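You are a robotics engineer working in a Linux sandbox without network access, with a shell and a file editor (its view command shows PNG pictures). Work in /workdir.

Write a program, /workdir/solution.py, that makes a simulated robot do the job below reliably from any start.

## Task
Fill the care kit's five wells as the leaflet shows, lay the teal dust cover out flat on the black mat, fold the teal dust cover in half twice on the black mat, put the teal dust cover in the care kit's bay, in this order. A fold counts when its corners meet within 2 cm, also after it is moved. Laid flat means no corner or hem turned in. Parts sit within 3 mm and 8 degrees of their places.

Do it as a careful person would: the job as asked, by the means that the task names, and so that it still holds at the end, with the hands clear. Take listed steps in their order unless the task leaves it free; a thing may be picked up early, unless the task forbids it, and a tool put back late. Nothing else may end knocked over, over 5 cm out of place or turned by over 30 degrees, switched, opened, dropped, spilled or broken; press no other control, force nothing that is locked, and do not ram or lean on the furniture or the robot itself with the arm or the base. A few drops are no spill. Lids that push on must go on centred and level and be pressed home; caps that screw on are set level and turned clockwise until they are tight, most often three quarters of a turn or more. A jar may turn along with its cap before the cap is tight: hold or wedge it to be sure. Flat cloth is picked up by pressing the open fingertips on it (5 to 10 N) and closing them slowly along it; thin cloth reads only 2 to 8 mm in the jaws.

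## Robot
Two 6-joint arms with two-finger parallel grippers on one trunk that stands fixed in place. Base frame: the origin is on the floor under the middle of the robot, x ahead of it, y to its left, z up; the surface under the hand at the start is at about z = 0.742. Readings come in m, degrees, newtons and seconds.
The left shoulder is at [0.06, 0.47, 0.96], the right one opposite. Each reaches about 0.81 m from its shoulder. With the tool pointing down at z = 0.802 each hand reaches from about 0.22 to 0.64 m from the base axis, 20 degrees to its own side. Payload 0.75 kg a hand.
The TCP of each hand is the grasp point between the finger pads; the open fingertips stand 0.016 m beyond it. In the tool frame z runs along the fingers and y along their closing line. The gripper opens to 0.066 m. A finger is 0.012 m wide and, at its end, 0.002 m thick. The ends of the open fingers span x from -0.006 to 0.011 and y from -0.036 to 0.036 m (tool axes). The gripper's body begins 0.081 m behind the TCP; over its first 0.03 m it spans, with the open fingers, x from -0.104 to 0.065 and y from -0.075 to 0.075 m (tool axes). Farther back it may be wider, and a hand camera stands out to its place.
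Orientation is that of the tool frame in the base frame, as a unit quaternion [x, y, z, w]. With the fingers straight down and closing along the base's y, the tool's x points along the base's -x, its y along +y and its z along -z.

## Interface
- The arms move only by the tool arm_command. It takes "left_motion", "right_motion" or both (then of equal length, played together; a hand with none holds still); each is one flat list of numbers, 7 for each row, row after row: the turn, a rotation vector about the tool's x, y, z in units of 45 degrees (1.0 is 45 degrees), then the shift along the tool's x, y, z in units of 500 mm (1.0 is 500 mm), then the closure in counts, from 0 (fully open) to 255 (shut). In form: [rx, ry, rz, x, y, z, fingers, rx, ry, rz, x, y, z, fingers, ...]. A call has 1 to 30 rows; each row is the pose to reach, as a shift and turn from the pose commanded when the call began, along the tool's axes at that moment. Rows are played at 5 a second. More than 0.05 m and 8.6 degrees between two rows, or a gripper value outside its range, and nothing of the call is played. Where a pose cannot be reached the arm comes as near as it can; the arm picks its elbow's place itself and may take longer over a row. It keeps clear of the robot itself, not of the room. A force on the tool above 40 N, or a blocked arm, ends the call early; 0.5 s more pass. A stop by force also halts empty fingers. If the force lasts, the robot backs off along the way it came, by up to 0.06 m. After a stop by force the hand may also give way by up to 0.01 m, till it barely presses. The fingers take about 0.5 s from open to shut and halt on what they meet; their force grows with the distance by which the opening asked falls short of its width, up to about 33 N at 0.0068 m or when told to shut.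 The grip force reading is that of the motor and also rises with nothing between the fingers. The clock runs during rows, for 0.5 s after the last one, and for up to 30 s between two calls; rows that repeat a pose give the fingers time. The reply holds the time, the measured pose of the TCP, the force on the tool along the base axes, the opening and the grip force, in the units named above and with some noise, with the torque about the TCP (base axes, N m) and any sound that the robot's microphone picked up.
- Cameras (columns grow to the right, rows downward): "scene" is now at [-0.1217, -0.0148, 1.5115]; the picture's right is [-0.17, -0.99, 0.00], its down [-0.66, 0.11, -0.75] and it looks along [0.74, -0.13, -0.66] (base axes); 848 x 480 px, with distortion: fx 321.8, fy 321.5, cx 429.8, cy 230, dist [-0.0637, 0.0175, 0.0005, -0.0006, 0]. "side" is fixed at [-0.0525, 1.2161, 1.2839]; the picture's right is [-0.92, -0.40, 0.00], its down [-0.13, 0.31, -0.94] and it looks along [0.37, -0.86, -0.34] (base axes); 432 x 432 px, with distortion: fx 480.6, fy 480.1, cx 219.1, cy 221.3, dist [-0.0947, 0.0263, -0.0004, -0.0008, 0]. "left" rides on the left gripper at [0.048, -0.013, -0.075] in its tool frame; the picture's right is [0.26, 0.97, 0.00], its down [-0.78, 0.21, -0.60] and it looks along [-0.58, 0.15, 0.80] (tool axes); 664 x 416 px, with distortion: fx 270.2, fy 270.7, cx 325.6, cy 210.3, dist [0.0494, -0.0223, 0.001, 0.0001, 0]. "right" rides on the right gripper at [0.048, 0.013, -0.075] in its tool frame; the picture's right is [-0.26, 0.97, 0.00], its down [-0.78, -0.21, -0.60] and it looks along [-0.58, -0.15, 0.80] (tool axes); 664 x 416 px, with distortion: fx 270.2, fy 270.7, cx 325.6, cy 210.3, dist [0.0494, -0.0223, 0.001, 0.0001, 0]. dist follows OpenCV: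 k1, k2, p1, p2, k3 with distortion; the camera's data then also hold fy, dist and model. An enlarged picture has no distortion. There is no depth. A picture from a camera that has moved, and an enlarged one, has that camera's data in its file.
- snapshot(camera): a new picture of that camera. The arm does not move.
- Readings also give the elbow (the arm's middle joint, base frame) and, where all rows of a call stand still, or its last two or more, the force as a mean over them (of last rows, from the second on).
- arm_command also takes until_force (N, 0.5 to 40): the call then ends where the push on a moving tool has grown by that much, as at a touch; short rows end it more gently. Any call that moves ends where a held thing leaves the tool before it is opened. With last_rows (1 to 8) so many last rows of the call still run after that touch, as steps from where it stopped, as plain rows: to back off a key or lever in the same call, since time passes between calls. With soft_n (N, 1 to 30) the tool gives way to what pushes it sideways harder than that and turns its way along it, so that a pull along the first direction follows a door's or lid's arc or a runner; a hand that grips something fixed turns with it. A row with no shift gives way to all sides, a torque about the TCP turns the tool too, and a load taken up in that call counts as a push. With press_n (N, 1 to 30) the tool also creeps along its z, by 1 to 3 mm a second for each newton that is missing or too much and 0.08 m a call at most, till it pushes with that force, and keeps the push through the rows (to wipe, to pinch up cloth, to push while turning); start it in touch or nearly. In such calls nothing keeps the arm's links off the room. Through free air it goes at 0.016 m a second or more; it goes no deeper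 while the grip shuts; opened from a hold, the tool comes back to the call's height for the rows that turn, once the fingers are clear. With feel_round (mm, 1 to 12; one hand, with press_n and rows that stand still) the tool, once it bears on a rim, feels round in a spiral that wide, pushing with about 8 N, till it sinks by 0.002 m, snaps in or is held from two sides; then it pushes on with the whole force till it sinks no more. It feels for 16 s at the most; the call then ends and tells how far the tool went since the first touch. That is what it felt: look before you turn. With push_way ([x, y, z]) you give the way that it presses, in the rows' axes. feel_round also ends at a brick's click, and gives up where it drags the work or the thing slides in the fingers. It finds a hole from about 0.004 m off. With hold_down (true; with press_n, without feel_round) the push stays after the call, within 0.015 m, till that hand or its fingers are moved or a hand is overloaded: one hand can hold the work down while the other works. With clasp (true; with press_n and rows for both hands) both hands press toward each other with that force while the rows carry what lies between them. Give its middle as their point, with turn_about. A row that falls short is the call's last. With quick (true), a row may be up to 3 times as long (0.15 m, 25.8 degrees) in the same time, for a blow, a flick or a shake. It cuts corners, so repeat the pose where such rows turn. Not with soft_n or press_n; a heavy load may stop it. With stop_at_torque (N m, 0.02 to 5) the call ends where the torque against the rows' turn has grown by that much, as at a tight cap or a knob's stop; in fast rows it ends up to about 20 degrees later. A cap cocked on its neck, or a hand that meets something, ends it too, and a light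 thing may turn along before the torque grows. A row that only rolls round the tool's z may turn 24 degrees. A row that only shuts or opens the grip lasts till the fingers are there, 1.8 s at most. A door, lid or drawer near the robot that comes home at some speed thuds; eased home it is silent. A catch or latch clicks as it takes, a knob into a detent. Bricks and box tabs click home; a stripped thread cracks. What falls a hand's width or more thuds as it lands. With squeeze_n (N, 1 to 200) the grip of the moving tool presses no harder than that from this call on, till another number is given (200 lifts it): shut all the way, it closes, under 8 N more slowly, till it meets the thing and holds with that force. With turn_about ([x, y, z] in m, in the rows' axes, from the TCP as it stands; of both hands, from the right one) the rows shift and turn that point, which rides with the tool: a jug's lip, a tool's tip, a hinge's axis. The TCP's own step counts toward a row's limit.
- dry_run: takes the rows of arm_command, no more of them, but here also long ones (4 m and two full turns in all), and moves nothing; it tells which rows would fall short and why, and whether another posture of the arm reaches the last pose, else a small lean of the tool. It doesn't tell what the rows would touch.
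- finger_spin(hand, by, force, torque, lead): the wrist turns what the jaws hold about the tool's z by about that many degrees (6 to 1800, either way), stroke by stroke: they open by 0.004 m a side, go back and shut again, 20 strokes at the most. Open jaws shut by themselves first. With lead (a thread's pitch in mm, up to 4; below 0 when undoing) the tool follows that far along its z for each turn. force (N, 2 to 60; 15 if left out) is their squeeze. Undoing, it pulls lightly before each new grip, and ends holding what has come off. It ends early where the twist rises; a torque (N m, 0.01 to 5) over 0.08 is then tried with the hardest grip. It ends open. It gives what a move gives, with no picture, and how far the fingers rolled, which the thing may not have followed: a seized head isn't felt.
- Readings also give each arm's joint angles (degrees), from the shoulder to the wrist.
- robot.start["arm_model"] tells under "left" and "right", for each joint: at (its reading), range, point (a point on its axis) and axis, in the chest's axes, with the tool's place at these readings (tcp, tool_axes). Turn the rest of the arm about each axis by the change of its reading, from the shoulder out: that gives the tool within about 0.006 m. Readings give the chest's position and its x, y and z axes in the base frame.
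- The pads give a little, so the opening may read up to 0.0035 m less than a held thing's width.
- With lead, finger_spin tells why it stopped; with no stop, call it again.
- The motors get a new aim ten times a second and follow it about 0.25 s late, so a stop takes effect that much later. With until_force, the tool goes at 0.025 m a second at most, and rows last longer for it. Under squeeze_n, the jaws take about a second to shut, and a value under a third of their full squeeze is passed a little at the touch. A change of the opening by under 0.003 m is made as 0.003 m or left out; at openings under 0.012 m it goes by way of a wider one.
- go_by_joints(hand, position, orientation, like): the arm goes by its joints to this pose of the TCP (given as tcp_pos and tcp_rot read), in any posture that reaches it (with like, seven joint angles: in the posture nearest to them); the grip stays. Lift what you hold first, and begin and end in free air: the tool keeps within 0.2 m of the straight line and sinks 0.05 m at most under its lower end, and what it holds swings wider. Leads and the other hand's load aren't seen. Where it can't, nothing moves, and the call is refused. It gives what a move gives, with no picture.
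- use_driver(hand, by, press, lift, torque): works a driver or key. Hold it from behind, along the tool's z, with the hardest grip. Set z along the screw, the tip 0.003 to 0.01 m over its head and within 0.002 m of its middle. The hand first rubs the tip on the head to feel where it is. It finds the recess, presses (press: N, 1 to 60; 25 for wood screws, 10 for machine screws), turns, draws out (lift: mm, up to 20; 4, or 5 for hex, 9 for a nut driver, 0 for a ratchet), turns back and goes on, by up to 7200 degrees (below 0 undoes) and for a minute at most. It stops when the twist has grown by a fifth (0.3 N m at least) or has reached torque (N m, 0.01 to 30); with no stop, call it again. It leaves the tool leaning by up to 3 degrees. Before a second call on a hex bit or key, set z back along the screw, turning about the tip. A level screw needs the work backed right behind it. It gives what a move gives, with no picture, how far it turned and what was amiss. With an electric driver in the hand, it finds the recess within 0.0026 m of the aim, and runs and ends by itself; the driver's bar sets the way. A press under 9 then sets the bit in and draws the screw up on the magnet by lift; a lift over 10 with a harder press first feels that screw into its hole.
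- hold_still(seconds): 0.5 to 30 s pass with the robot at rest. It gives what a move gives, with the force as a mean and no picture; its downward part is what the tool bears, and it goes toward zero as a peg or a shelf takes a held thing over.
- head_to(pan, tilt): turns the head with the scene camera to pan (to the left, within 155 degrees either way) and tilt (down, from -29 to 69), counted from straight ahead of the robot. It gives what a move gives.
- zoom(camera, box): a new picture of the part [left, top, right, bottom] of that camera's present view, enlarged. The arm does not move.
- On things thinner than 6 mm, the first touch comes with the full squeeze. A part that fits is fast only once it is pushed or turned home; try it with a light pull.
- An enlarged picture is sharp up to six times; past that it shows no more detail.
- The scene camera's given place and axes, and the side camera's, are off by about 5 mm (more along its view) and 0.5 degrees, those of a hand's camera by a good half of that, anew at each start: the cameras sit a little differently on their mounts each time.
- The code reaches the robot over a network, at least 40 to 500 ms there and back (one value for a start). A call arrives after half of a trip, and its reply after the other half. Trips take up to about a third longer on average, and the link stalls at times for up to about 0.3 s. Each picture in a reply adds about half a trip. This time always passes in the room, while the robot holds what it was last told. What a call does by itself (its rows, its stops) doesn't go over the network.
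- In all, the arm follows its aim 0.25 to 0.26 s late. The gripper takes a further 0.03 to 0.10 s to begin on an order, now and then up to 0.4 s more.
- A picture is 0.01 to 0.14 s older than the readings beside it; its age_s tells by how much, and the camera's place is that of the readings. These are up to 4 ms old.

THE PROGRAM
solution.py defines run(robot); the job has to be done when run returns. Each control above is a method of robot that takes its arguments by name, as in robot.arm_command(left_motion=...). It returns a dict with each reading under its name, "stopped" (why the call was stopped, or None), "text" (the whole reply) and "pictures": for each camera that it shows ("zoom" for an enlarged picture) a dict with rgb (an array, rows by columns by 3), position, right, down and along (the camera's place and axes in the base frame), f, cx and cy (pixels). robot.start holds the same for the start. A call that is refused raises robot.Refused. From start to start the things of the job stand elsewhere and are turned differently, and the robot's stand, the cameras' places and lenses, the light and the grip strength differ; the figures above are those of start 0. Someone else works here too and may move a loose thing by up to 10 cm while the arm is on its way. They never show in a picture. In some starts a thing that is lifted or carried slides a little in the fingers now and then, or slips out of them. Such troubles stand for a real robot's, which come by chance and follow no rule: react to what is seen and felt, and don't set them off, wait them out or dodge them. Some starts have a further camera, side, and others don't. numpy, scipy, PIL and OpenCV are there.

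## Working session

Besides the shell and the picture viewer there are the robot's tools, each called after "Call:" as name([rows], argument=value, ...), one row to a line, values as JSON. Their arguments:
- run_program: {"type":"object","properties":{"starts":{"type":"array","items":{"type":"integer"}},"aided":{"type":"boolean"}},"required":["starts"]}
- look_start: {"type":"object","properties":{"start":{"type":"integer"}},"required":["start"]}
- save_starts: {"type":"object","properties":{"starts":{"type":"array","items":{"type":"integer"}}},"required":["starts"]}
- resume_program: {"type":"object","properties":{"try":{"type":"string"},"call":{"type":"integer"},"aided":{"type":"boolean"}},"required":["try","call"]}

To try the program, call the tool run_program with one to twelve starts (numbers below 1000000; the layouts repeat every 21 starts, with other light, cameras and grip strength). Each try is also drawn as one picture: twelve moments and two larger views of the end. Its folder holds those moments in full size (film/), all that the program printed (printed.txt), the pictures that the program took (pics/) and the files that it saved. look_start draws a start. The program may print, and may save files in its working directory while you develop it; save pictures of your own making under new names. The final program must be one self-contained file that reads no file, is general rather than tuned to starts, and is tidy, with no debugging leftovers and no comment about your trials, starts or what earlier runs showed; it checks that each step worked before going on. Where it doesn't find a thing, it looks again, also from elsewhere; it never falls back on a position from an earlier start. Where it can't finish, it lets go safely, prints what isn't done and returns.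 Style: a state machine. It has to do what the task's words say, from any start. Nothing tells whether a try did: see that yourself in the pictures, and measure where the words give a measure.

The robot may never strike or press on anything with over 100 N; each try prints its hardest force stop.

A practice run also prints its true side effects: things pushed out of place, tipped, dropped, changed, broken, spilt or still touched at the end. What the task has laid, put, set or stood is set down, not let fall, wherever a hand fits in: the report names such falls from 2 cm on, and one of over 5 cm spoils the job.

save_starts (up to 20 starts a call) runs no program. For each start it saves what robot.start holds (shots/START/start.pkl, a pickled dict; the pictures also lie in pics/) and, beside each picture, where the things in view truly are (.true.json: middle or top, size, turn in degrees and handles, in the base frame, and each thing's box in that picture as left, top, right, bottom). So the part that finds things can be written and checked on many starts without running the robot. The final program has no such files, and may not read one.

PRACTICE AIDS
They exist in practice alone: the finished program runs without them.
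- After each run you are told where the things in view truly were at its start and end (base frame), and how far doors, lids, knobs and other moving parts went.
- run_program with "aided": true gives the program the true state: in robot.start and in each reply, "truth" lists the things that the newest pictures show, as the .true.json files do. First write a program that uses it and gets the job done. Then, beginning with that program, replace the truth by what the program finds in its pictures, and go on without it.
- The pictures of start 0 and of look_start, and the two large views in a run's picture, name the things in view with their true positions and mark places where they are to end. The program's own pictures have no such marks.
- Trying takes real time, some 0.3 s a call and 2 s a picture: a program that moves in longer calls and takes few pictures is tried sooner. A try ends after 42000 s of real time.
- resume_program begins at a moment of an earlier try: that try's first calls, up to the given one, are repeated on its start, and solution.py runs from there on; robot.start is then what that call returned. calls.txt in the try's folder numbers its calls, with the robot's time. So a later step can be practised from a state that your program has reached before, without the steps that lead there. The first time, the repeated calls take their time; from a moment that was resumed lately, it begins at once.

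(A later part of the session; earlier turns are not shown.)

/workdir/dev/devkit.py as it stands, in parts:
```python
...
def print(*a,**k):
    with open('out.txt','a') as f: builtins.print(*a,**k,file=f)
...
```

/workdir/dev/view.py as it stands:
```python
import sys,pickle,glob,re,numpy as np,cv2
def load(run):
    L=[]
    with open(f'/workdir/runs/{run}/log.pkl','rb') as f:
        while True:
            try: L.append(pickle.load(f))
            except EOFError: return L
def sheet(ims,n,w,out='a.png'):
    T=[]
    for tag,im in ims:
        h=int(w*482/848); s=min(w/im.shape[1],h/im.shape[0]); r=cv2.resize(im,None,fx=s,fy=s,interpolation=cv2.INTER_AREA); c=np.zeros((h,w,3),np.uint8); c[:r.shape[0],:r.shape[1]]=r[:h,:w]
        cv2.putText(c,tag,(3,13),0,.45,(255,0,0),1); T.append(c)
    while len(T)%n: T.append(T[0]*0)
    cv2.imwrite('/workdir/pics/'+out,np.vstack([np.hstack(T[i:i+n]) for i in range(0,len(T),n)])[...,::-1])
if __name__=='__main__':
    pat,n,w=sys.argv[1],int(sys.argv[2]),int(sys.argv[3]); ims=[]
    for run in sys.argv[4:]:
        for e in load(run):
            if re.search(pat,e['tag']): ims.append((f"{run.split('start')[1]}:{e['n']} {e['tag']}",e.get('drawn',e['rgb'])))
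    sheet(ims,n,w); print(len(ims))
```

```bash
cd /workdir/runs; for s in 2 5; do echo ---- $s; grep -v "^left_\|^right_" 027_start$s/out.txt | grep -v "STATE\|kit \[" | sed 's/Place(foot=array//; s/axis=array//' | cut -c1-150 | head -130; done
```

```text
---- 2
  found 0 [np.float64(1.2)] ([0.3085, 0.0956, 0.74  ]), ([0., 0., 1.])) ([0.314, 0.096, 0.764], 0)
  PLAN 0 right packs lean 20 az 60 > 60
  hover shift [-0.7  1.8  0. ] share 1.00 [0. 0. 1.] ([0.314, 0.096, 0.764], 0)
  at err [-0.3  0.1  1. ] hold [ 0.0169 -0.      0.0475] [-0.3406  0.     -0.9402]
  over w 0.0478 ([ 0.3275, -0.4876,  0.797 ]), ([-0.0027,  0.0056,  1.    ])) ([0.33, -0.49, 0.819], 0)
  review foot [-1.5 -1.9 -0.7] axis [ 0.5  0.9 -0. ] share 0.97
  wells [-1.3  0.5  0. ] 0.98 [0.3  0.23 0.   0.   0.  ]
  lowered 0.779 err [-0.8 -0.9 -0.8] tilt [0.5 0.2] F [2.4 0.4 8. ] w 0.0478
  lowered 0.771 err [-1.2 -0.7 -0.5] tilt [-0.   0.3] F [ 2.6 -1.   7.4] w 0.0478
  lowered 0.757 err [-0.5 -0.1  1.1] tilt [0.1 0.1] F [ 0.1 -1.6  7.7] w 0.0478
  lowered 0.741 err [ 1.4 -0.4  2.9] tilt [-0.3  0.2] F [-1.3 -2.6 19.5] w 0.0478
  seated? 0 [0.2 0.2 1.9] 0.53 ([0.331, -0.489, 0.768], 0)
  PLAN 1 left ([ 0.3053, -0.0075,  0.742 ]), ([0., 0., 1.])) lean 0 az -30 > -60
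  hover shift [ 0.4 -0.1  0. ] share 0.83 [0. 0. 1.] ([0.376, 0.255, 0.789], 0)
  at err [0.6 0.5 0.3] hold [ 0.0033 -0.      0.0553] [ 0.0008  0.     -1.    ]
  over w 0.0310 ([ 0.3055, -0.0075,  0.7615]), ([-0.0015, -0.0008,  1.    ])) ([0.311, -0.006, 0.808], 0)
  review foot [-1.   3.  -2.7] axis [ 0.4 -0.7 -0. ] share 0.93
  lowered 0.747 err [-1.7  0.7 -0.8] tilt [ 0.2 -0.2] F [ 1.7 -3.2  3.7] w 0.031
  lowered 0.739 err [-0.3  1.3  1.9] tilt [ 0.2 -0.2] F [-5.5  9.9  6.3] w 0.031
  PLAN 1 right packs lean 0 az 60 > -75
  hover shift [ 1.4 -0.   0. ] share 1.00 [0. 0. 1.] ([0.312, -0.008, 0.791], 0)
  at err [-0.9 -0.8 -1.9] hold [ 0.0014 -0.      0.0531] [ 0.0081  0.     -1.    ]
  over w 0.0312 ([ 0.3282, -0.5387,  0.7968]), ([0.0018, 0.0005, 1.    ])) ([0.331, -0.541, 0.844], 0)
  review foot [ 2.3 -0.7  8.1] axis [-0.5  1.9 -0. ] share 0.33
  wells [-1.1  1.   0. ] 0.0 [0.   0.47 0.   0.   0.  ]
  lowered 0.779 err [-0.4 -0.5 -0.7] tilt [-0.3  0.1] F [1.4 0.1 7.1] w 0.0312
  lowered 0.771 err [ 1.8 -0.5  1.1] tilt [-0.5  0.2] F [-0.5 -2.3 10.1] w 0.0312
  lowered 0.757 err [ 0.3 -0.1  0.8] tilt [-0.1  0.1] F [ 1.4 -0.5  6. ] w 0.0312
  lowered 0.741 err [ 2.  -0.7  5.7] tilt [-0.6 -0. ] F [-2.   1.7 25.7] w 0.0318
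  lowered 0.739 err [ 2.1 -1.2  3.3] tilt [-0.5  0.2] F [-1.7 -1.6 27.2] w 0.032
  seated? 0 [0.3 0.2 2.3] 0.53 ([0.33, -0.488, 0.768], 0)
  seated? 1 [0.3 0.3 0.6] 0.5 ([0.33, -0.54, 0.793], 0)
  PLAN 2 left ([ 0.3053, -0.0075,  0.742 ]), ([0., 0., 1.])) lean 0 az -45 > -60
  hover shift [-0.9 -0.2  0. ] share 1.00 [0. 0. 1.] ([0.378, 0.164, 0.784], 0)
  at err [ 0.9 -0.1  0.7] hold [ 0.0036 -0.      0.0797] [ 0.0015  0.     -1.    ]
  over w 0.0200 ([ 0.3044, -0.0045,  0.7586]), ([ 0.001 , -0.0053,  1.    ])) ([0.311, -0.005, 0.802], 1)
  review foot [-1.3  2.4  2.5] axis [ 0.2 -0.4 -0. ] share 0.97
  lowered 0.747 err [-0.5  0.3 -1.4] tilt [ 0.3 -0.3] F [-8.8 17.6  1.5] w 0.02
  lowered 0.739 err [ 1.1 -3.9  5.9] tilt [-0.2  0.6] F [  7.1 -14.6  10.9] w 0.0203
  PLAN 2 right packs lean 10 az 60 > 75
  hover shift [ 1.2 -0.2  0. ] share 1.00 [0. 0. 1.] ([0.313, -0.013, 0.786], 0)
  at err [0.6 0.7 0.2] hold [0.0162 0.     0.078 ] [-0.1746 -0.     -0.9846]
  over w 0.0200 ([ 0.3263, -0.5808,  0.7976]), ([ 0.003 , -0.0002,  1.    ])) ([0.329, -0.582, 0.841], 1)
  review foot [0.5 0.5 1.3] axis [-0.2 -0.7 -0. ] share 0.90
  wells [-1.4  1.   0. ] 0.83 [0.   0.27 0.6  0.37 0.  ]
  lowered 0.779 err [-0.5 -1.1 -1. ] tilt [0.1 0.1] F [ 2.6 -2.1  7. ] w 0.02
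  lowered 0.771 err [-0.1  0.3 -0.2] tilt [-0.2  0.3] F [ 1.5 -2.1  8. ] w 0.02
  lowered 0.757 err [ 0.6 -0.   0.8] tilt [0.1 0.2] F [ 2.  -1.7  7. ] w 0.02
  lowered 0.741 err [1.2 0.1 3.3] tilt [-0.5 -0. ] F [ 1.   0.4 18.2] w 0.02
  seated? 0 [0.5 0.5 5. ] 0.23 ([0.33, -0.488, 0.768], 0)
  seated? 1 [0.5 0.4 2.6] 0.47 ([0.33, -0.54, 0.793], 0)
  seated? 2 [0.7 0.5 2.5] 0.43 ([0.33, -0.582, 0.788], 0)
  found 0 [np.float64(1.08)] ([ 0.3618, -0.525 ,  0.7645]), ([-0.6308,  0.7759,  0.    ])) ([0.33, -0.488, 0.768], 0)
TROUBLE no hand can take the grease tub where it is
  seated? 0 [0.5 0.4 4.8] 0.23 ([0.33, -0.488, 0.768], 0)
  seated? 1 [0.5 0.4 2.5] 0.47 ([0.33, -0.54, 0.793], 0)
  seated? 2 [0.7 0.5 2.4] 0.43 ([0.33, -0.582, 0.788], 0)
  found 0 [np.float64(1.08)] ([ 0.3618, -0.525 ,  0.7645]), ([-0.6314,  0.7755,  0.    ])) ([0.33, -0.488, 0.768], 0)
TROUBLE no hand can take the grease tub where it is
  seated? 0 [0.5 0.4 4.8] 0.23 ([0.33, -0.488, 0.768], 0)
  seated? 1 [0.5 0.4 2.5] 0.47 ([0.33, -0.54, 0.793], 0)
  seated? 2 [0.7 0.5 2.4] 0.43 ([0.33, -0.582, 0.788], 0)
  found 0 [np.float64(1.08)] ([ 0.3618, -0.525 ,  0.7645]), ([-0.631 ,  0.7758,  0.    ])) ([0.33, -0.488, 0.768], 0)
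  PLAN 3 left ([ 0.3053, -0.0075,  0.742 ]), ([0., 0., 1.])) lean 0 az -15 > -60
  hover shift [ 0.1 -0.3  0. ] share 0.73 [0. 0. 1.] ([0.469, 0.33, 0.789], 0)
  at err [-0.2  0.1  0.4] hold [ 0.0025 -0.      0.0594] [ 0.0046  0.     -1.    ]
  over w 0.0260 ([ 0.3034, -0.0016,  0.7571]), ([ 0.0054, -0.0112,  0.9999])) ([0.31, -0.002, 0.803], 1)
  review foot [-1.3  3.1 -0.7] axis [ 0.5 -0.8 -0. ] share 0.80
  lowered 0.747 err [ 1.2 -1.  -0.7] tilt [0. 0.] F [-5.1 10.7  2.6] w 0.026
  lowered 0.739 err [ 2.5 -2.5  4.5] tilt [-0.6  0.6] F [  8.1 -13.9  11.2] w 0.026
  PLAN 3 right packs lean 0 az 60 > -75
  hover shift [0.4 0.2 0. ] share 0.83 [0. 0. 1.] ([0.314, -0.011, 0.791], 0)
  at err [-0.2 -0.1  0.9] hold [ 0.0031 -0.      0.0598] [-0.0056 -0.     -1.    ]
  over w 0.0262 ([ 0.3266, -0.6223,  0.7974]), ([ 0.0044, -0.0001,  1.    ])) ([0.33, -0.627, 0.848], 1)
  review foot [ 0.7 -0.8  6.3] axis [-0.2  0.6 -0. ] share 0.43
  wells [-0.7  0.9  0. ] -0.0 [0.  0.  0.  0.5 0. ]
  lowered 0.779 err [-0.9  0.8 -1.4] tilt [-0.1 -0.1] F [ 4.  -0.7  6.7] w 0.0262
  lowered 0.771 err [-1.1  0.8 -0.8] tilt [ 0.2 -0.3] F [-1.5  0.9  5.8] w 0.0262
  lowered 0.757 err [0.7 1.1 0.3] tilt [-0.1 -0. ] F [ 1.5 -2.4  6.2] w 0.0262
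  lowered 0.741 err [ 0.6 -0.8  4.7] tilt [-0.3  0.2] F [-2.1  0.4 20.4] w 0.0267
  seated? 0 [0.5 0.5 2.9] 0.5 ([0.33, -0.488, 0.768], 0)
  seated? 1 [0.4 0.3 1.3] 0.47 ([0.33, -0.541, 0.793], 0)
  seated? 2 [0.6 0.5 2.1] 0.47 ([0.33, -0.582, 0.788], 0)
  seated? 3 [0.5 0.4 1.9] 0.27 ([0.33, -0.624, 0.793], 0)
  found 3 [np.float64(1.18)] ([ 0.3591, -0.6657,  0.74  ]), ([0., 0., 1.])) ([0.33, -0.624, 0.793], 0)
  PLAN 3 right packs lean 0 az -30 > -75
  hover shift [ 1.1 -2.4  1.8] share 0.57 [-0.3572  0.512   0.7812] ([0.33, -0.624, 0.793], 0)
  PLAN 3 right ([ 0.3053, -0.0075,  0.742 ]), ([0., 0., 1.])) lean 9 az -67 > -210
  hover shift [-10.8  14.9  17.7] share 0.68 [-0.3729  0.5245  0.7654] ([0.33, -0.624, 0.793], 0)
  PLAN 3 right ([ 0.3053, -0.0075,  0.742 ]), ([0., 0., 1.])) lean 10 az -66 > -210
  hover shift [ 0.5 -0.9 -0.9] share 0.67 [-0.3723  0.5234  0.7664] ([0.33, -0.624, 0.793], 0)
  at err [-0.6 -0.1 -1.5] hold [-0.0261  0.      0.0447] [ 0.5894 -0.     -0.8078]
  over w 0.0267 ([ 0.3049, -0.0075,  0.7673]), ([ 0.0033, -0.0006,  1.    ])) ([0.318, -0.013, 0.817], 36)
  review foot [ 1.3 -2.4  5.5] axis [ 0.1 -0.  -0. ] share 0.73
  lowered 0.747 err [ 1.  -2.4 24.7] tilt [ 0.3 -0.1] F [0.2 3.3 3.4] w 0.0267
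  lowered 0.739 err [ 0.6 -2.8 32.4] tilt [0.3 0.1] F [0.  0.5 4.2] w 0.0267
  seated? 0 [0.5 0.4 5.9] 0.2 ([0.332, -0.487, 0.768], 0)
  seated? 1 [0.5 0.5 3.3] 0.43 ([0.332, -0.54, 0.793], 0)
  seated? 2 [0.7 0.5 2.6] 0.47 ([0.332, -0.582, 0.788], 0)
  found 0 [np.float64(0.89)] ([ 0.3636, -0.5243,  0.7645]), ([-0.6427,  0.7661,  0.    ])) ([0.332, -0.487, 0.768], 0)
  found 1 [np.float64(1.03)] ([ 0.3331, -0.5428,  0.74  ]), ([0., 0., 1.])) ([0.332, -0.54, 0.793], 0)
  found 3 [np.float64(1.91)] ([ 0.3298, -0.011 ,  0.7555]), ([-0.9146,  0.4043,  0.    ])) ([0.29, 0.007, 0.755], 90)
  PLAN 1 right packs lean 0 az 45 > 45
  hover shift [5.3 8.1 5.6] share 0.70 [-0.1764 -0.0737  0.9816] ([0.332, -0.54, 0.793], 0)
  PLAN 1 right packs lean 12 az -128 > -135
  hover shift [-13.4 -13.5  -0.5] share 0.75 [0.0861 0.1836 0.9792] ([0.332, -0.54, 0.793], 0)
  PLAN 1 right packs lean 12 az 50 > 45
  hover shift [10.9  9.7 -0.4] share 0.77 [-0.129   0.0032  0.9916] ([0.332, -0.54, 0.793], 0)
  PLAN 1 right packs lean 7 az 43 > 45
  hover shift [3.8 2.2 1.3] share 0.63 [-0.202  -0.0383  0.9786] ([0.332, -0.54, 0.793], 0)
  at err [-7.1 -3.9 42.7] hold [0.0015 0.     0.0984] [ 0.0121  0.     -0.9999]
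SLIP the fingers missed the oil bottle
  seated? 0 [0.5 0.4 5.1] 0.3 ([0.332, -0.487, 0.768], 0)
  seated? 1 [0.5 0.4 3. ] 0.43 ([0.332, -0.54, 0.793], 0)
  seated? 2 [0.7 0.5 2.4] 0.47 ([0.332, -0.582, 0.788], 0)
  found 0 [np.float64(0.89)] ([ 0.3636, -0.5243,  0.7645]), ([-0.6428,  0.766 ,  0.    ])) ([0.332, -0.487, 0.768], 0)
  found 1 [np.float64(1.03)] ([ 0.3331, -0.5427,  0.74  ]), ([0., 0., 1.])) ([0.332, -0.54, 0.793], 0)
  found 3 [np.float64(1.91)] ([ 0.3298, -0.011 ,  0.7555]), ([-0.9152,  0.403 ,  0.    ])) ([0.29, 0.007, 0.755], 90)
  PLAN 1 right packs lean 0 az 45 > 45
  hover shift [5.4 8.  5.5] share 0.70 [-0.1762 -0.074   0.9816] ([0.332, -0.54, 0.793], 0)
  seated? 0 [0.5 0.5 5. ] 0.33 ([0.332, -0.487, 0.768], 0)
  seated? 1 [0.4 0.4 3. ] 0.47 ([0.332, -0.54, 0.793], 0)
  seated? 2 [0.7 0.5 2.4] 0.47 ([0.332, -0.582, 0.788], 0)
  found 0 [np.float64(0.98)] ([ 0.3641, -0.5246,  0.7645]), ([-0.6435,  0.7655,  0.    ])) ([0.332, -0.487, 0.768], 0)
  found 1 [np.float64(1.03)] ([ 0.3331, -0.5427,  0.74  ]), ([0., 0., 1.])) ([0.332, -0.54, 0.793], 0)
  found 3 [np.float64(1.91)] ([ 0.3298, -0.011 ,  0.7555]), ([-0.9152,  0.403 ,  0.    ])) ([0.29, 0.007, 0.755], 90)
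  PLAN 3 left ([0.3053, 0.0125, 0.742 ]), ([0., 0., 1.])) lean 45 az -24 > -150
  hover shift [-0.1 -0.3  1. ] share 0.75 [-0.8931  0.4186 -0.1649] ([0.29, 0.007, 0.755], 90)
  at err [-1.8  0.6 70.3] hold [ 0.0125 -0.      0.0861] [ 0.8     0.     -0.6001]
SLIP the fingers missed the grease gun
---- 5
  PLAN 0 left ([0.3305, 0.0129, 0.742 ]), ([0., 0., 1.])) lean 0 az -30 > -60
  hover shift [-0.6  0.   0. ] share 0.73 [0. 0. 1.] ([0.421, 0.277, 0.764], 0)
  at err [-0.5  0.2 -0.4] hold [ 0.0025 -0.      0.0486] [-0.0006  0.     -1.    ]
  over w 0.0479 ([0.3319, 0.0119, 0.7608]), ([ 0.0014, -0.0001,  1.    ])) ([0.332, 0.008, 0.784], 0)
  review foot [ 0.1 -0.2  0.1] axis [ 0.5 -0.8 -0. ] share 1.00
  lowered 0.747 err [ 0.7 -0.2  0.4] tilt [-0.1 -0.3] F [ 2.3 -2.8  4.1] w 0.0479
  lowered 0.739 err [ 0.2 -0.6  3.2] tilt [-0.1  0.1] F [  6.5 -11.4  12.7] w 0.0479
  PLAN 0 right packs lean 0 az 60 > 15
  hover shift [0.1 0.1 0. ] share 0.80 [0. 0. 1.] ([0.33, 0.009, 0.766], 0)
  at err [0.8 1.5 2.2] hold [0.0048 0.     0.0512] [-0.0025 -0.     -1.    ]
  over w 0.0479 ([ 0.3307, -0.3859,  0.7988]), ([-0.0017, -0.0008,  1.    ])) ([0.326, -0.389, 0.821], 0)
  review foot [ 0.8  0.7 -3.3] axis [-3.3 -0.9 -0.1] share 0.87
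  wells [0.2 0.6 0. ] 0.01 [0.2  0.77 1.   1.   0.83]
  lowered 0.779 err [-2.3  0.4 -2.7] tilt [0.7 0.1] F [-13.3  -2.7  -0.1] w 0.0479
  lowered 0.771 err [-0.5 -1.1  0.3] tilt [0.1 0.1] F [3.7 1.1 6.4] w 0.0479
  lowered 0.757 err [3.3 0.  3.9] tilt [-0.7 -0.1] F [ 0.3 -0.2 13.3] w 0.0483
  lowered 0.741 err [8.7 2.3 4. ] tilt [-1.4 -0.6] F [-2.6 -1.3 20.6] w 0.0486
  seated? 0 [ 0.3  0.4 19.7] 0.23 ([0.332, -0.389, 0.781], 30)
  found 0 [np.float64(1.17)] ([ 0.3934, -0.4118,  0.7645]), ([-0.9452,  0.3265,  0.    ])) ([0.332, -0.389, 0.781], 30)
  PLAN 0 right ([ 0.3477, -0.1904,  0.7665]), ([-0.7172, -0.6969,  0.    ])) lean 0 az -19 > 44
  hover shift [-33.9  14.9  -2.4] share 0.52 [-0.4845  0.3287  0.8107] ([0.332, -0.389, 0.781], 30)
  PLAN 0 right packs lean 17 az -226 > 75
  hover shift [-5.4 -5.1  7.1] share 0.35 [-0.4816  0.5046  0.7166] ([0.332, -0.389, 0.781], 30)
  PLAN 0 right ([0.3305, 0.0129, 0.742 ]), ([0., 0., 1.])) lean 13 az -237 > 30
  hover shift [-4.2 -3.4  7.4] share 0.17 [-0.4598  0.6293  0.6265] ([0.332, -0.389, 0.781], 30)
TROUBLE the grease tub does not stand as it did
  seated? 0 [ 0.3  0.4 19.8] 0.2 ([0.332, -0.389, 0.781], 30)
  found 0 [np.float64(1.17)] ([ 0.3934, -0.4118,  0.7645]), ([-0.9452,  0.3265,  0.    ])) ([0.332, -0.389, 0.781], 30)
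  PLAN 0 right ([ 0.3477, -0.1904,  0.7665]), ([-0.7172, -0.6969,  0.    ])) lean 0 az -19 > 44
  hover shift [-34.   15.   -2.3] share 0.52 [-0.4841  0.3283  0.8111] ([0.332, -0.389, 0.781], 30)
  PLAN 0 right packs lean 17 az -226 > 75
  hover shift [-0.7  1.3  1.6] share 0.60 [-0.5183  0.2988  0.8013] ([0.332, -0.389, 0.781], 30)
  at err [ 0.1 -0.5 -0.4] hold [ 0.0163 -0.      0.0461] [-0.3413  0.     -0.94  ]
SLIP the fingers missed the grease tub
  seated? 0 [ 0.3  0.4 20. ] 0.3 ([0.34, -0.38, 0.78], 34)
  found 0 [np.float64(0.99)] ([ 0.402 , -0.4022,  0.7645]), ([-0.9473,  0.3204,  0.    ])) ([0.34, -0.38, 0.78], 34)
  PLAN 0 right ([ 0.3477, -0.1904,  0.7665]), ([-0.7172, -0.6969,  0.    ])) lean 0 az -19 > 44
  hover shift [-33.8  14.4  -2.9] share 0.53 [-0.4899  0.3209  0.8106] ([0.34, -0.38, 0.78], 34)
  seated? 0 [ 0.3  0.4 20. ] 0.3 ([0.34, -0.38, 0.78], 34)
  found 0 [np.float64(0.99)] ([ 0.402 , -0.4022,  0.7645]), ([-0.9467,  0.3223,  0.    ])) ([0.34, -0.38, 0.78], 34)
  PLAN 1 left ([0.3305, 0.0129, 0.742 ]), ([0., 0., 1.])) lean 0 az -45 > -60
  hover shift [ 0.1 -0.4  0. ] share 0.97 [0. 0. 1.] ([0.341, 0.247, 0.789], 0)
  at err [-0.2  0.4  0.1] hold [ 0.0024 -0.      0.0551] [ 0.0031 -0.     -1.    ]
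  over w 0.0308 ([0.3273, 0.0182, 0.7578]), ([ 0.0026, -0.0085,  1.    ])) ([0.327, 0.015, 0.808], 1)
  review foot [-0.4  0.9  2.5] axis [-0.1  0.2  0. ] share 0.93
  lowered 0.747 err [-1.5  0.5 -1.2] tilt [ 0.2 -0.1] F [-9.9 15.6  2.4] w 0.0308
  lowered 0.739 err [-0.8  1.2  3.5] tilt [-0.1 -0.1] F [-8.8 14.1 13.4] w 0.0308
  PLAN 1 right packs lean 0 az 60 > 45
  hover shift [ 0.3 -0.3  0. ] share 1.00 [0. 0. 1.] ([0.329, 0.011, 0.791], 0)
  at err [-0.3  0.5  0.5] hold [ 0.0031 -0.      0.0556] [ 0.0042  0.     -1.    ]
  over w 0.0311 ([ 0.3364, -0.4314,  0.7976]), ([-0.0028,  0.001 ,  1.    ])) ([0.332, -0.434, 0.844], 0)
  review foot [-1.6 -1.1 -1.7] axis [ 0.3  0.3 -0. ] share 0.80
  wells [-0.   0.4  0. ] 0.29 [0.   0.43 1.   0.73 0.  ]
  lowered 0.779 err [-1.3  0.6 -0.9] tilt [ 0.2 -0.1] F [3.5 1.9 7.2] w 0.0311
  lowered 0.771 err [-0.3 -1.7 -0.6] tilt [0.1 0.3] F [4.3 1.7 5.6] w 0.0311
  lowered 0.757 err [ 0.6 -1.   0.8] tilt [-0.   0.2] F [ 3.  -0.2  7.1] w 0.0311
  lowered 0.741 err [ 1.  -0.2  2.5] tilt [-0.2  0.1] F [ 3.   2.  14.5] w 0.0311
  seated? 0 [ 0.3  0.4 20.7] 0.23 ([0.34, -0.38, 0.78], 34)
  seated? 1 [0.3 0.3 1. ] 0.47 ([0.333, -0.434, 0.793], 0)
  found 0 [np.float64(0.99)] ([ 0.402 , -0.4021,  0.7645]), ([-0.9496,  0.3133,  0.    ])) ([0.34, -0.38, 0.78], 34)
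  PLAN 2 left ([ 0.3305, -0.0071,  0.742 ]), ([0., 0., 1.])) lean 0 az -15 > -60
  hover shift [-0.5  0.   0. ] share 0.60 [0. 0. 1.] ([0.401, 0.357, 0.784], 0)
  at err [-0.1 -0.5  0.4] hold [0.003  0.     0.0794] [ 0.0001 -0.     -1.    ]
  over w 0.0199 ([ 0.3312, -0.0065,  0.7591]), ([ 0.0013, -0.0033,  1.    ])) ([0.331, -0.009, 0.801], 0)
  review foot [-1.   1.9 -0.8] axis [ 0.4 -0.7 -0. ] share 1.00
  lowered 0.747 err [-0.9  0.8 -1.6] tilt [-0. -0.] F [ 4.1 -4.9  4.1] w 0.0199
  lowered 0.739 err [-1.2 -0.9  3.9] tilt [0.1 0.3] F [-9.5 13.6  3.4] w 0.0199
  PLAN 2 right packs lean 10 az 60 > 75
  hover shift [ 1.2 -1.3  0. ] share 1.00 [0. 0. 1.] ([0.33, -0.012, 0.786], 0)
  at err [-0.3  0.5  0.9] hold [ 0.0156 -0.      0.0788] [-0.1731 -0.     -0.9849]
  over w 0.0199 ([ 0.3338, -0.4746,  0.7967]), ([-0.0031,  0.0006,  1.    ])) ([0.331, -0.476, 0.842], 1)
  review foot [0.4 0.9 0.9] axis [-0.2 -0.9 -0. ] share 0.93
  wells [ 0.2 -0.6  0. ] 0.37 [0.   0.27 0.63 0.57 0.  ]
  lowered 0.779 err [ 1.2 -1.6 -1.5] tilt [-0.  -0.1] F [ 3.2 -2.4  6.6] w 0.0199
  lowered 0.771 err [ 0.3 -0.   0.9] tilt [0. 0.] F [ 3.5 -2.   7.7] w 0.0199
  lowered 0.757 err [0.2 0.3 1.2] tilt [ 0. -0.] F [4.  0.6 6.5] w 0.0199
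  lowered 0.741 err [0.4 0.6 1.7] tilt [-0.1 -0.1] F [ 2.7  0.  12.9] w 0.0199
  seated? 0 [ 0.6  0.8 24.3] 0.2 ([0.34, -0.38, 0.78], 34)
  seated? 1 [0.4 0.4 3.8] 0.2 ([0.333, -0.434, 0.793], 0)
  seated? 2 [0.4 0.4 1.7] 0.47 ([0.331, -0.476, 0.788], 0)
  found 0 [np.float64(0.99)] ([ 0.402 , -0.402 ,  0.7645]), ([-0.949 ,  0.3152,  0.    ])) ([0.34, -0.38, 0.78], 34)
  found 1 [np.float64(1.08)] ([ 0.3379, -0.4338,  0.74  ]), ([0., 0., 1.])) ([0.333, -0.434, 0.793], 0)
  PLAN 1 right packs lean 0 az 60 > 75
  hover shift [8.2 7.1 5.9] share 0.70 [-0.2087 -0.0906  0.9738] ([0.333, -0.434, 0.793], 0)
  PLAN 1 right packs lean 9 az -112 > -105
  hover shift [-11.7 -19.6  -2.4] share 0.77 [0.0284 0.2642 0.9641] ([0.333, -0.434, 0.793], 0)
  PLAN 1 right packs lean 15 az 55 > 75
  hover shift [10.6 12.5  1.7] share 0.75 [-0.193   0.0509  0.9799] ([0.333, -0.434, 0.793], 0)
  PLAN 1 right packs lean 12 az 75 > 75
  hover shift [0.4 7.8 1.5] share 0.70 [-0.2042 -0.1003  0.9738] ([0.333, -0.434, 0.793], 0)
  at err [ 0.5 -0.1  0.9] hold [0.003  0.     0.0558] [ 0.0035  0.     -1.    ]
   [stopped] 143 stopped in row 7 (right hand): the held thing left the tool; the commanded pose is now the measured one
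SLIP the load slipped out of the fingers
  seated? 0 [ 0.5  0.6 22.7] 0.17 ([0.341, -0.38, 0.78], 34)
  seated? 1 [  0.4   0.4 -10. ] 0.57 ([0.311, -0.41, 0.788], 72)
  seated? 2 [0.2 0.2 2. ] 0.5 ([0.332, -0.476, 0.788], 0)
  found 0 [np.float64(1.02)] ([ 0.4036, -0.4024,  0.7645]), ([-0.9478,  0.3187,  0.    ])) ([0.341, -0.38, 0.78], 34)
  found 1 [np.float64(1.09)] ([ 0.3641, -0.4579,  0.7565]), ([-0.7178,  0.6963,  0.    ])) ([0.311, -0.41, 0.788], 72)
TROUBLE no hand can take the oil bottle where it is
  seated? 0 [ 0.4  0.6 23. ] 0.2 ([0.341, -0.38, 0.78], 34)
  seated? 1 [ 0.3  0.3 -9.9] 0.57 ([0.311, -0.41, 0.788], 72)
  seated? 2 [0.1 0.1 2.1] 0.5 ([0.332, -0.476, 0.788], 0)
  found 0 [np.float64(1.02)] ([ 0.4039, -0.4016,  0.7645]), ([-0.9561,  0.293 ,  0.    ])) ([0.341, -0.38, 0.78], 34)
  found 1 [np.float64(1.09)] ([ 0.3641, -0.4579,  0.7565]), ([-0.7178,  0.6963,  0.    ])) ([0.311, -0.41, 0.788], 72)
  PLAN 3 left ([ 0.3305, -0.0071,  0.742 ]), ([0., 0., 1.])) lean 0 az -30 > -60
  hover shift [-0.6  0.1  0. ] share 0.80 [0. 0. 1.] ([0.429, 0.191, 0.789], 0)
  at err [-0.4 -1.6 -1.1] hold [0.0034 0.     0.0579] [ 0.0014 -0.     -1.    ]
  over w 0.0259 ([ 0.3296, -0.0022,  0.7552]), ([ 0.008 , -0.0079,  0.9999])) ([0.329, -0.005, 0.803], 1)
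  review foot [-1.1  1.8  1.4] axis [ 0.3 -0.6 -0. ] share 0.80
  lowered 0.747 err [ 1.7 -2.9  0.4] tilt [-0.2  0.5] F [-5.3  9.9  2.7] w 0.0259
  lowered 0.739 err [ 2.4 -3.8  5.1] tilt [-0.6  0.8] F [-0.9  4.9  8. ] w 0.0259
  PLAN 3 right packs lean 10 az 60 > 60
  hover shift [-0.6 -0.9  0. ] share 0.80 [0. 0. 1.] ([0.333, -0.014, 0.791], 0)
  at err [-0.4 -1.7 -0.4] hold [0.0097 0.     0.0582] [-0.1683 -0.     -0.9857]
   [stopped] 170 stopped in row 4 (right hand): the held thing left the tool; the commanded pose is now the measured one
SLIP the load slipped out of the fingers
  seated? 0 [ 0.6  0.8 23.8] 0.2 ([0.341, -0.38, 0.78], 34)
  seated? 1 [ 0.5  0.5 -9.8] 0.57 ([0.311, -0.41, 0.788], 72)
  seated? 2 [0.3 0.2 2. ] 0.5 ([0.332, -0.476, 0.788], 0)
  found 0 [np.float64(1.02)] ([ 0.4036, -0.4025,  0.7645]), ([-0.9478,  0.319 ,  0.    ])) ([0.341, -0.38, 0.78], 34)
  found 1 [np.float64(1.09)] ([ 0.3641, -0.4579,  0.7565]), ([-0.7183,  0.6957,  0.    ])) ([0.311, -0.41, 0.788], 72)
  PLAN 3 right packs lean 10 az 60 > 60
  hover shift [-0.4  0.1  0. ] share 0.83 [0. 0. 1.] ([0.333, -0.017, 0.791], 0)
  at err [-1.4 -0.5 -1.3] hold [ 0.01   -0.      0.0572] [-0.1668 -0.     -0.986 ]
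  over w 0.0262 ([ 0.3318, -0.5165,  0.7966]), ([0.0019, 0.0016, 1.    ])) ([0.328, -0.519, 0.843], 1)
  review foot [-1.  -1.8 -1.2] axis [ 0.4  0.8 -0. ] share 0.73
  wells [-0.2  0.   0. ] 0.06 [0.   0.   0.27 0.43 1.  ]
  lowered 0.779 err [-0.9 -0.7 -1.1] tilt [-0. -0.] F [ 3.3 -0.4  7. ] w 0.0262
  lowered 0.771 err [-1.9 -0.5 -0.5] tilt [ 0.1 -0.1] F [ 3.1 -2.   6.7] w 0.0262
  lowered 0.757 err [0.5 0.5 2. ] tilt [-0.3  0.1] F [ 2.9 -2.1  6.9] w 0.0262
```

```bash
cd /workdir/dev; python3 - <<'E'
import pickle,numpy as np
np.set_printoptions(precision=1,suppress=True,linewidth=200)
L=[]
with open('/workdir/runs/027_start0/joints.pkl','rb') as f:
    while True:
        try: L.append(pickle.load(f))
        except EOFError: break
for e in L:
    if 146<e['n']<170 and 'right' in e['moved']: a,q=e['right'][:2]; print(e['n'],e['ok'],np.degrees(q),np.degrees(q-a))
E
sed -n 150,160p ../runs/027_start0/calls.txt | cut -c1-250; python3 view.py 'over' 4 480 027_start0 027_start5
```

```text
147 True [-31.7 -14.5 105.8   0.7  89.3  -2.1] [ 0.2  1.   0.5 -0.1 -0.1  0.1]
151 True [ 68.9  24.  114.9  83.2 -31.6 -53.5] [-0.3  0.  -0.3  1.   0.5 -0.7]
153 True [ 69.4  37.3 113.6  68.2 -34.3 -33.9] [-0.2  0.1  0.9 -0.4  0.2  0.7]
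154 True [ 69.5  37.4 113.2  68.7 -34.3 -34.5] [-0.1  0.2  0.6  0.1  0.2  0.1]
156 True [ 71.1  45.1  77.2 -35.5  70.3 -62.3] [-0.2 -1.5  0.2  1.   1.5 -1.4]
158 True [ 71.1  45.1  77.3 -35.5  70.2 -62.3] [-2.7 -6.3  3.2  4.7 -1.4 -5.7]
159 True [ 70.9  45.8  77.1 -35.4  69.9 -62.1] [-3.  -6.7  3.7  5.  -1.3 -6. ]
160 True [ 67.7  41.6  77.2 -30.6  69.9 -69. ] [-3.2 -2.7  0.4  4.8 -0.  -6.9]
161 True [-32.2  -3.4  93.3   1.2  96.2  -2.8] [ -0.3  12.  -12.    0.3   6.8  -0.6]
164 True [ 52.2  34.9  76.9   7.3  68.4 -10.5] [-4.  -3.  -1.9  5.6  5.6 -5.9]
166 True [ 52.6  37.8  78.3   7.1  64.2 -10.3] [-3.7 -3.3 -1.2  5.7  5.2 -6.1]
167 True [ 52.7  38.7  79.1   7.   63.7 -10.4] [-3.7 -3.5 -0.9  5.8  4.9 -6.4]
168 True [ 52.8  38.9  79.2   7.   63.7 -10.3] [-3.7 -3.3 -0.8  5.8  4.9 -6.3]
169 True [ 53.   39.   79.3   6.8  63.5 -10.1] [-3.5 -3.2 -0.6  5.6  4.7 -6.1]
150 262.3 s zoom
151 268.3 s arm_command
152 268.5 s snapshot
153 270.5 s arm_command
154 272.2 s arm_command
155 276.9 s arm_command
156 281.2 s arm_command
157 281.4 s snapshot
158 282.4 s arm_command
159 283.6 s arm_command
160 285.1 s arm_command
20
```

```bash
cd /workdir; wc -l dev/p*.py; cat dev/mk.sh 2>/dev/null || cat mk.sh
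```

```text
  167 dev/p1_base.py
  314 dev/p2_arm.py
  181 dev/p3_survey.py
  136 dev/p4_plan.py
  232 dev/p5_items.py
  135 dev/p6_cloth.py
  101 dev/p7_moves.py
  162 dev/p7_pinch.py
  572 dev/p8_job.py
 2000 total
#!/bin/sh
cd /workdir/dev; cat p[0-8]*.py devkit.py "$@" > ../solution.py; python3 -m py_compile ../solution.py && echo built
```

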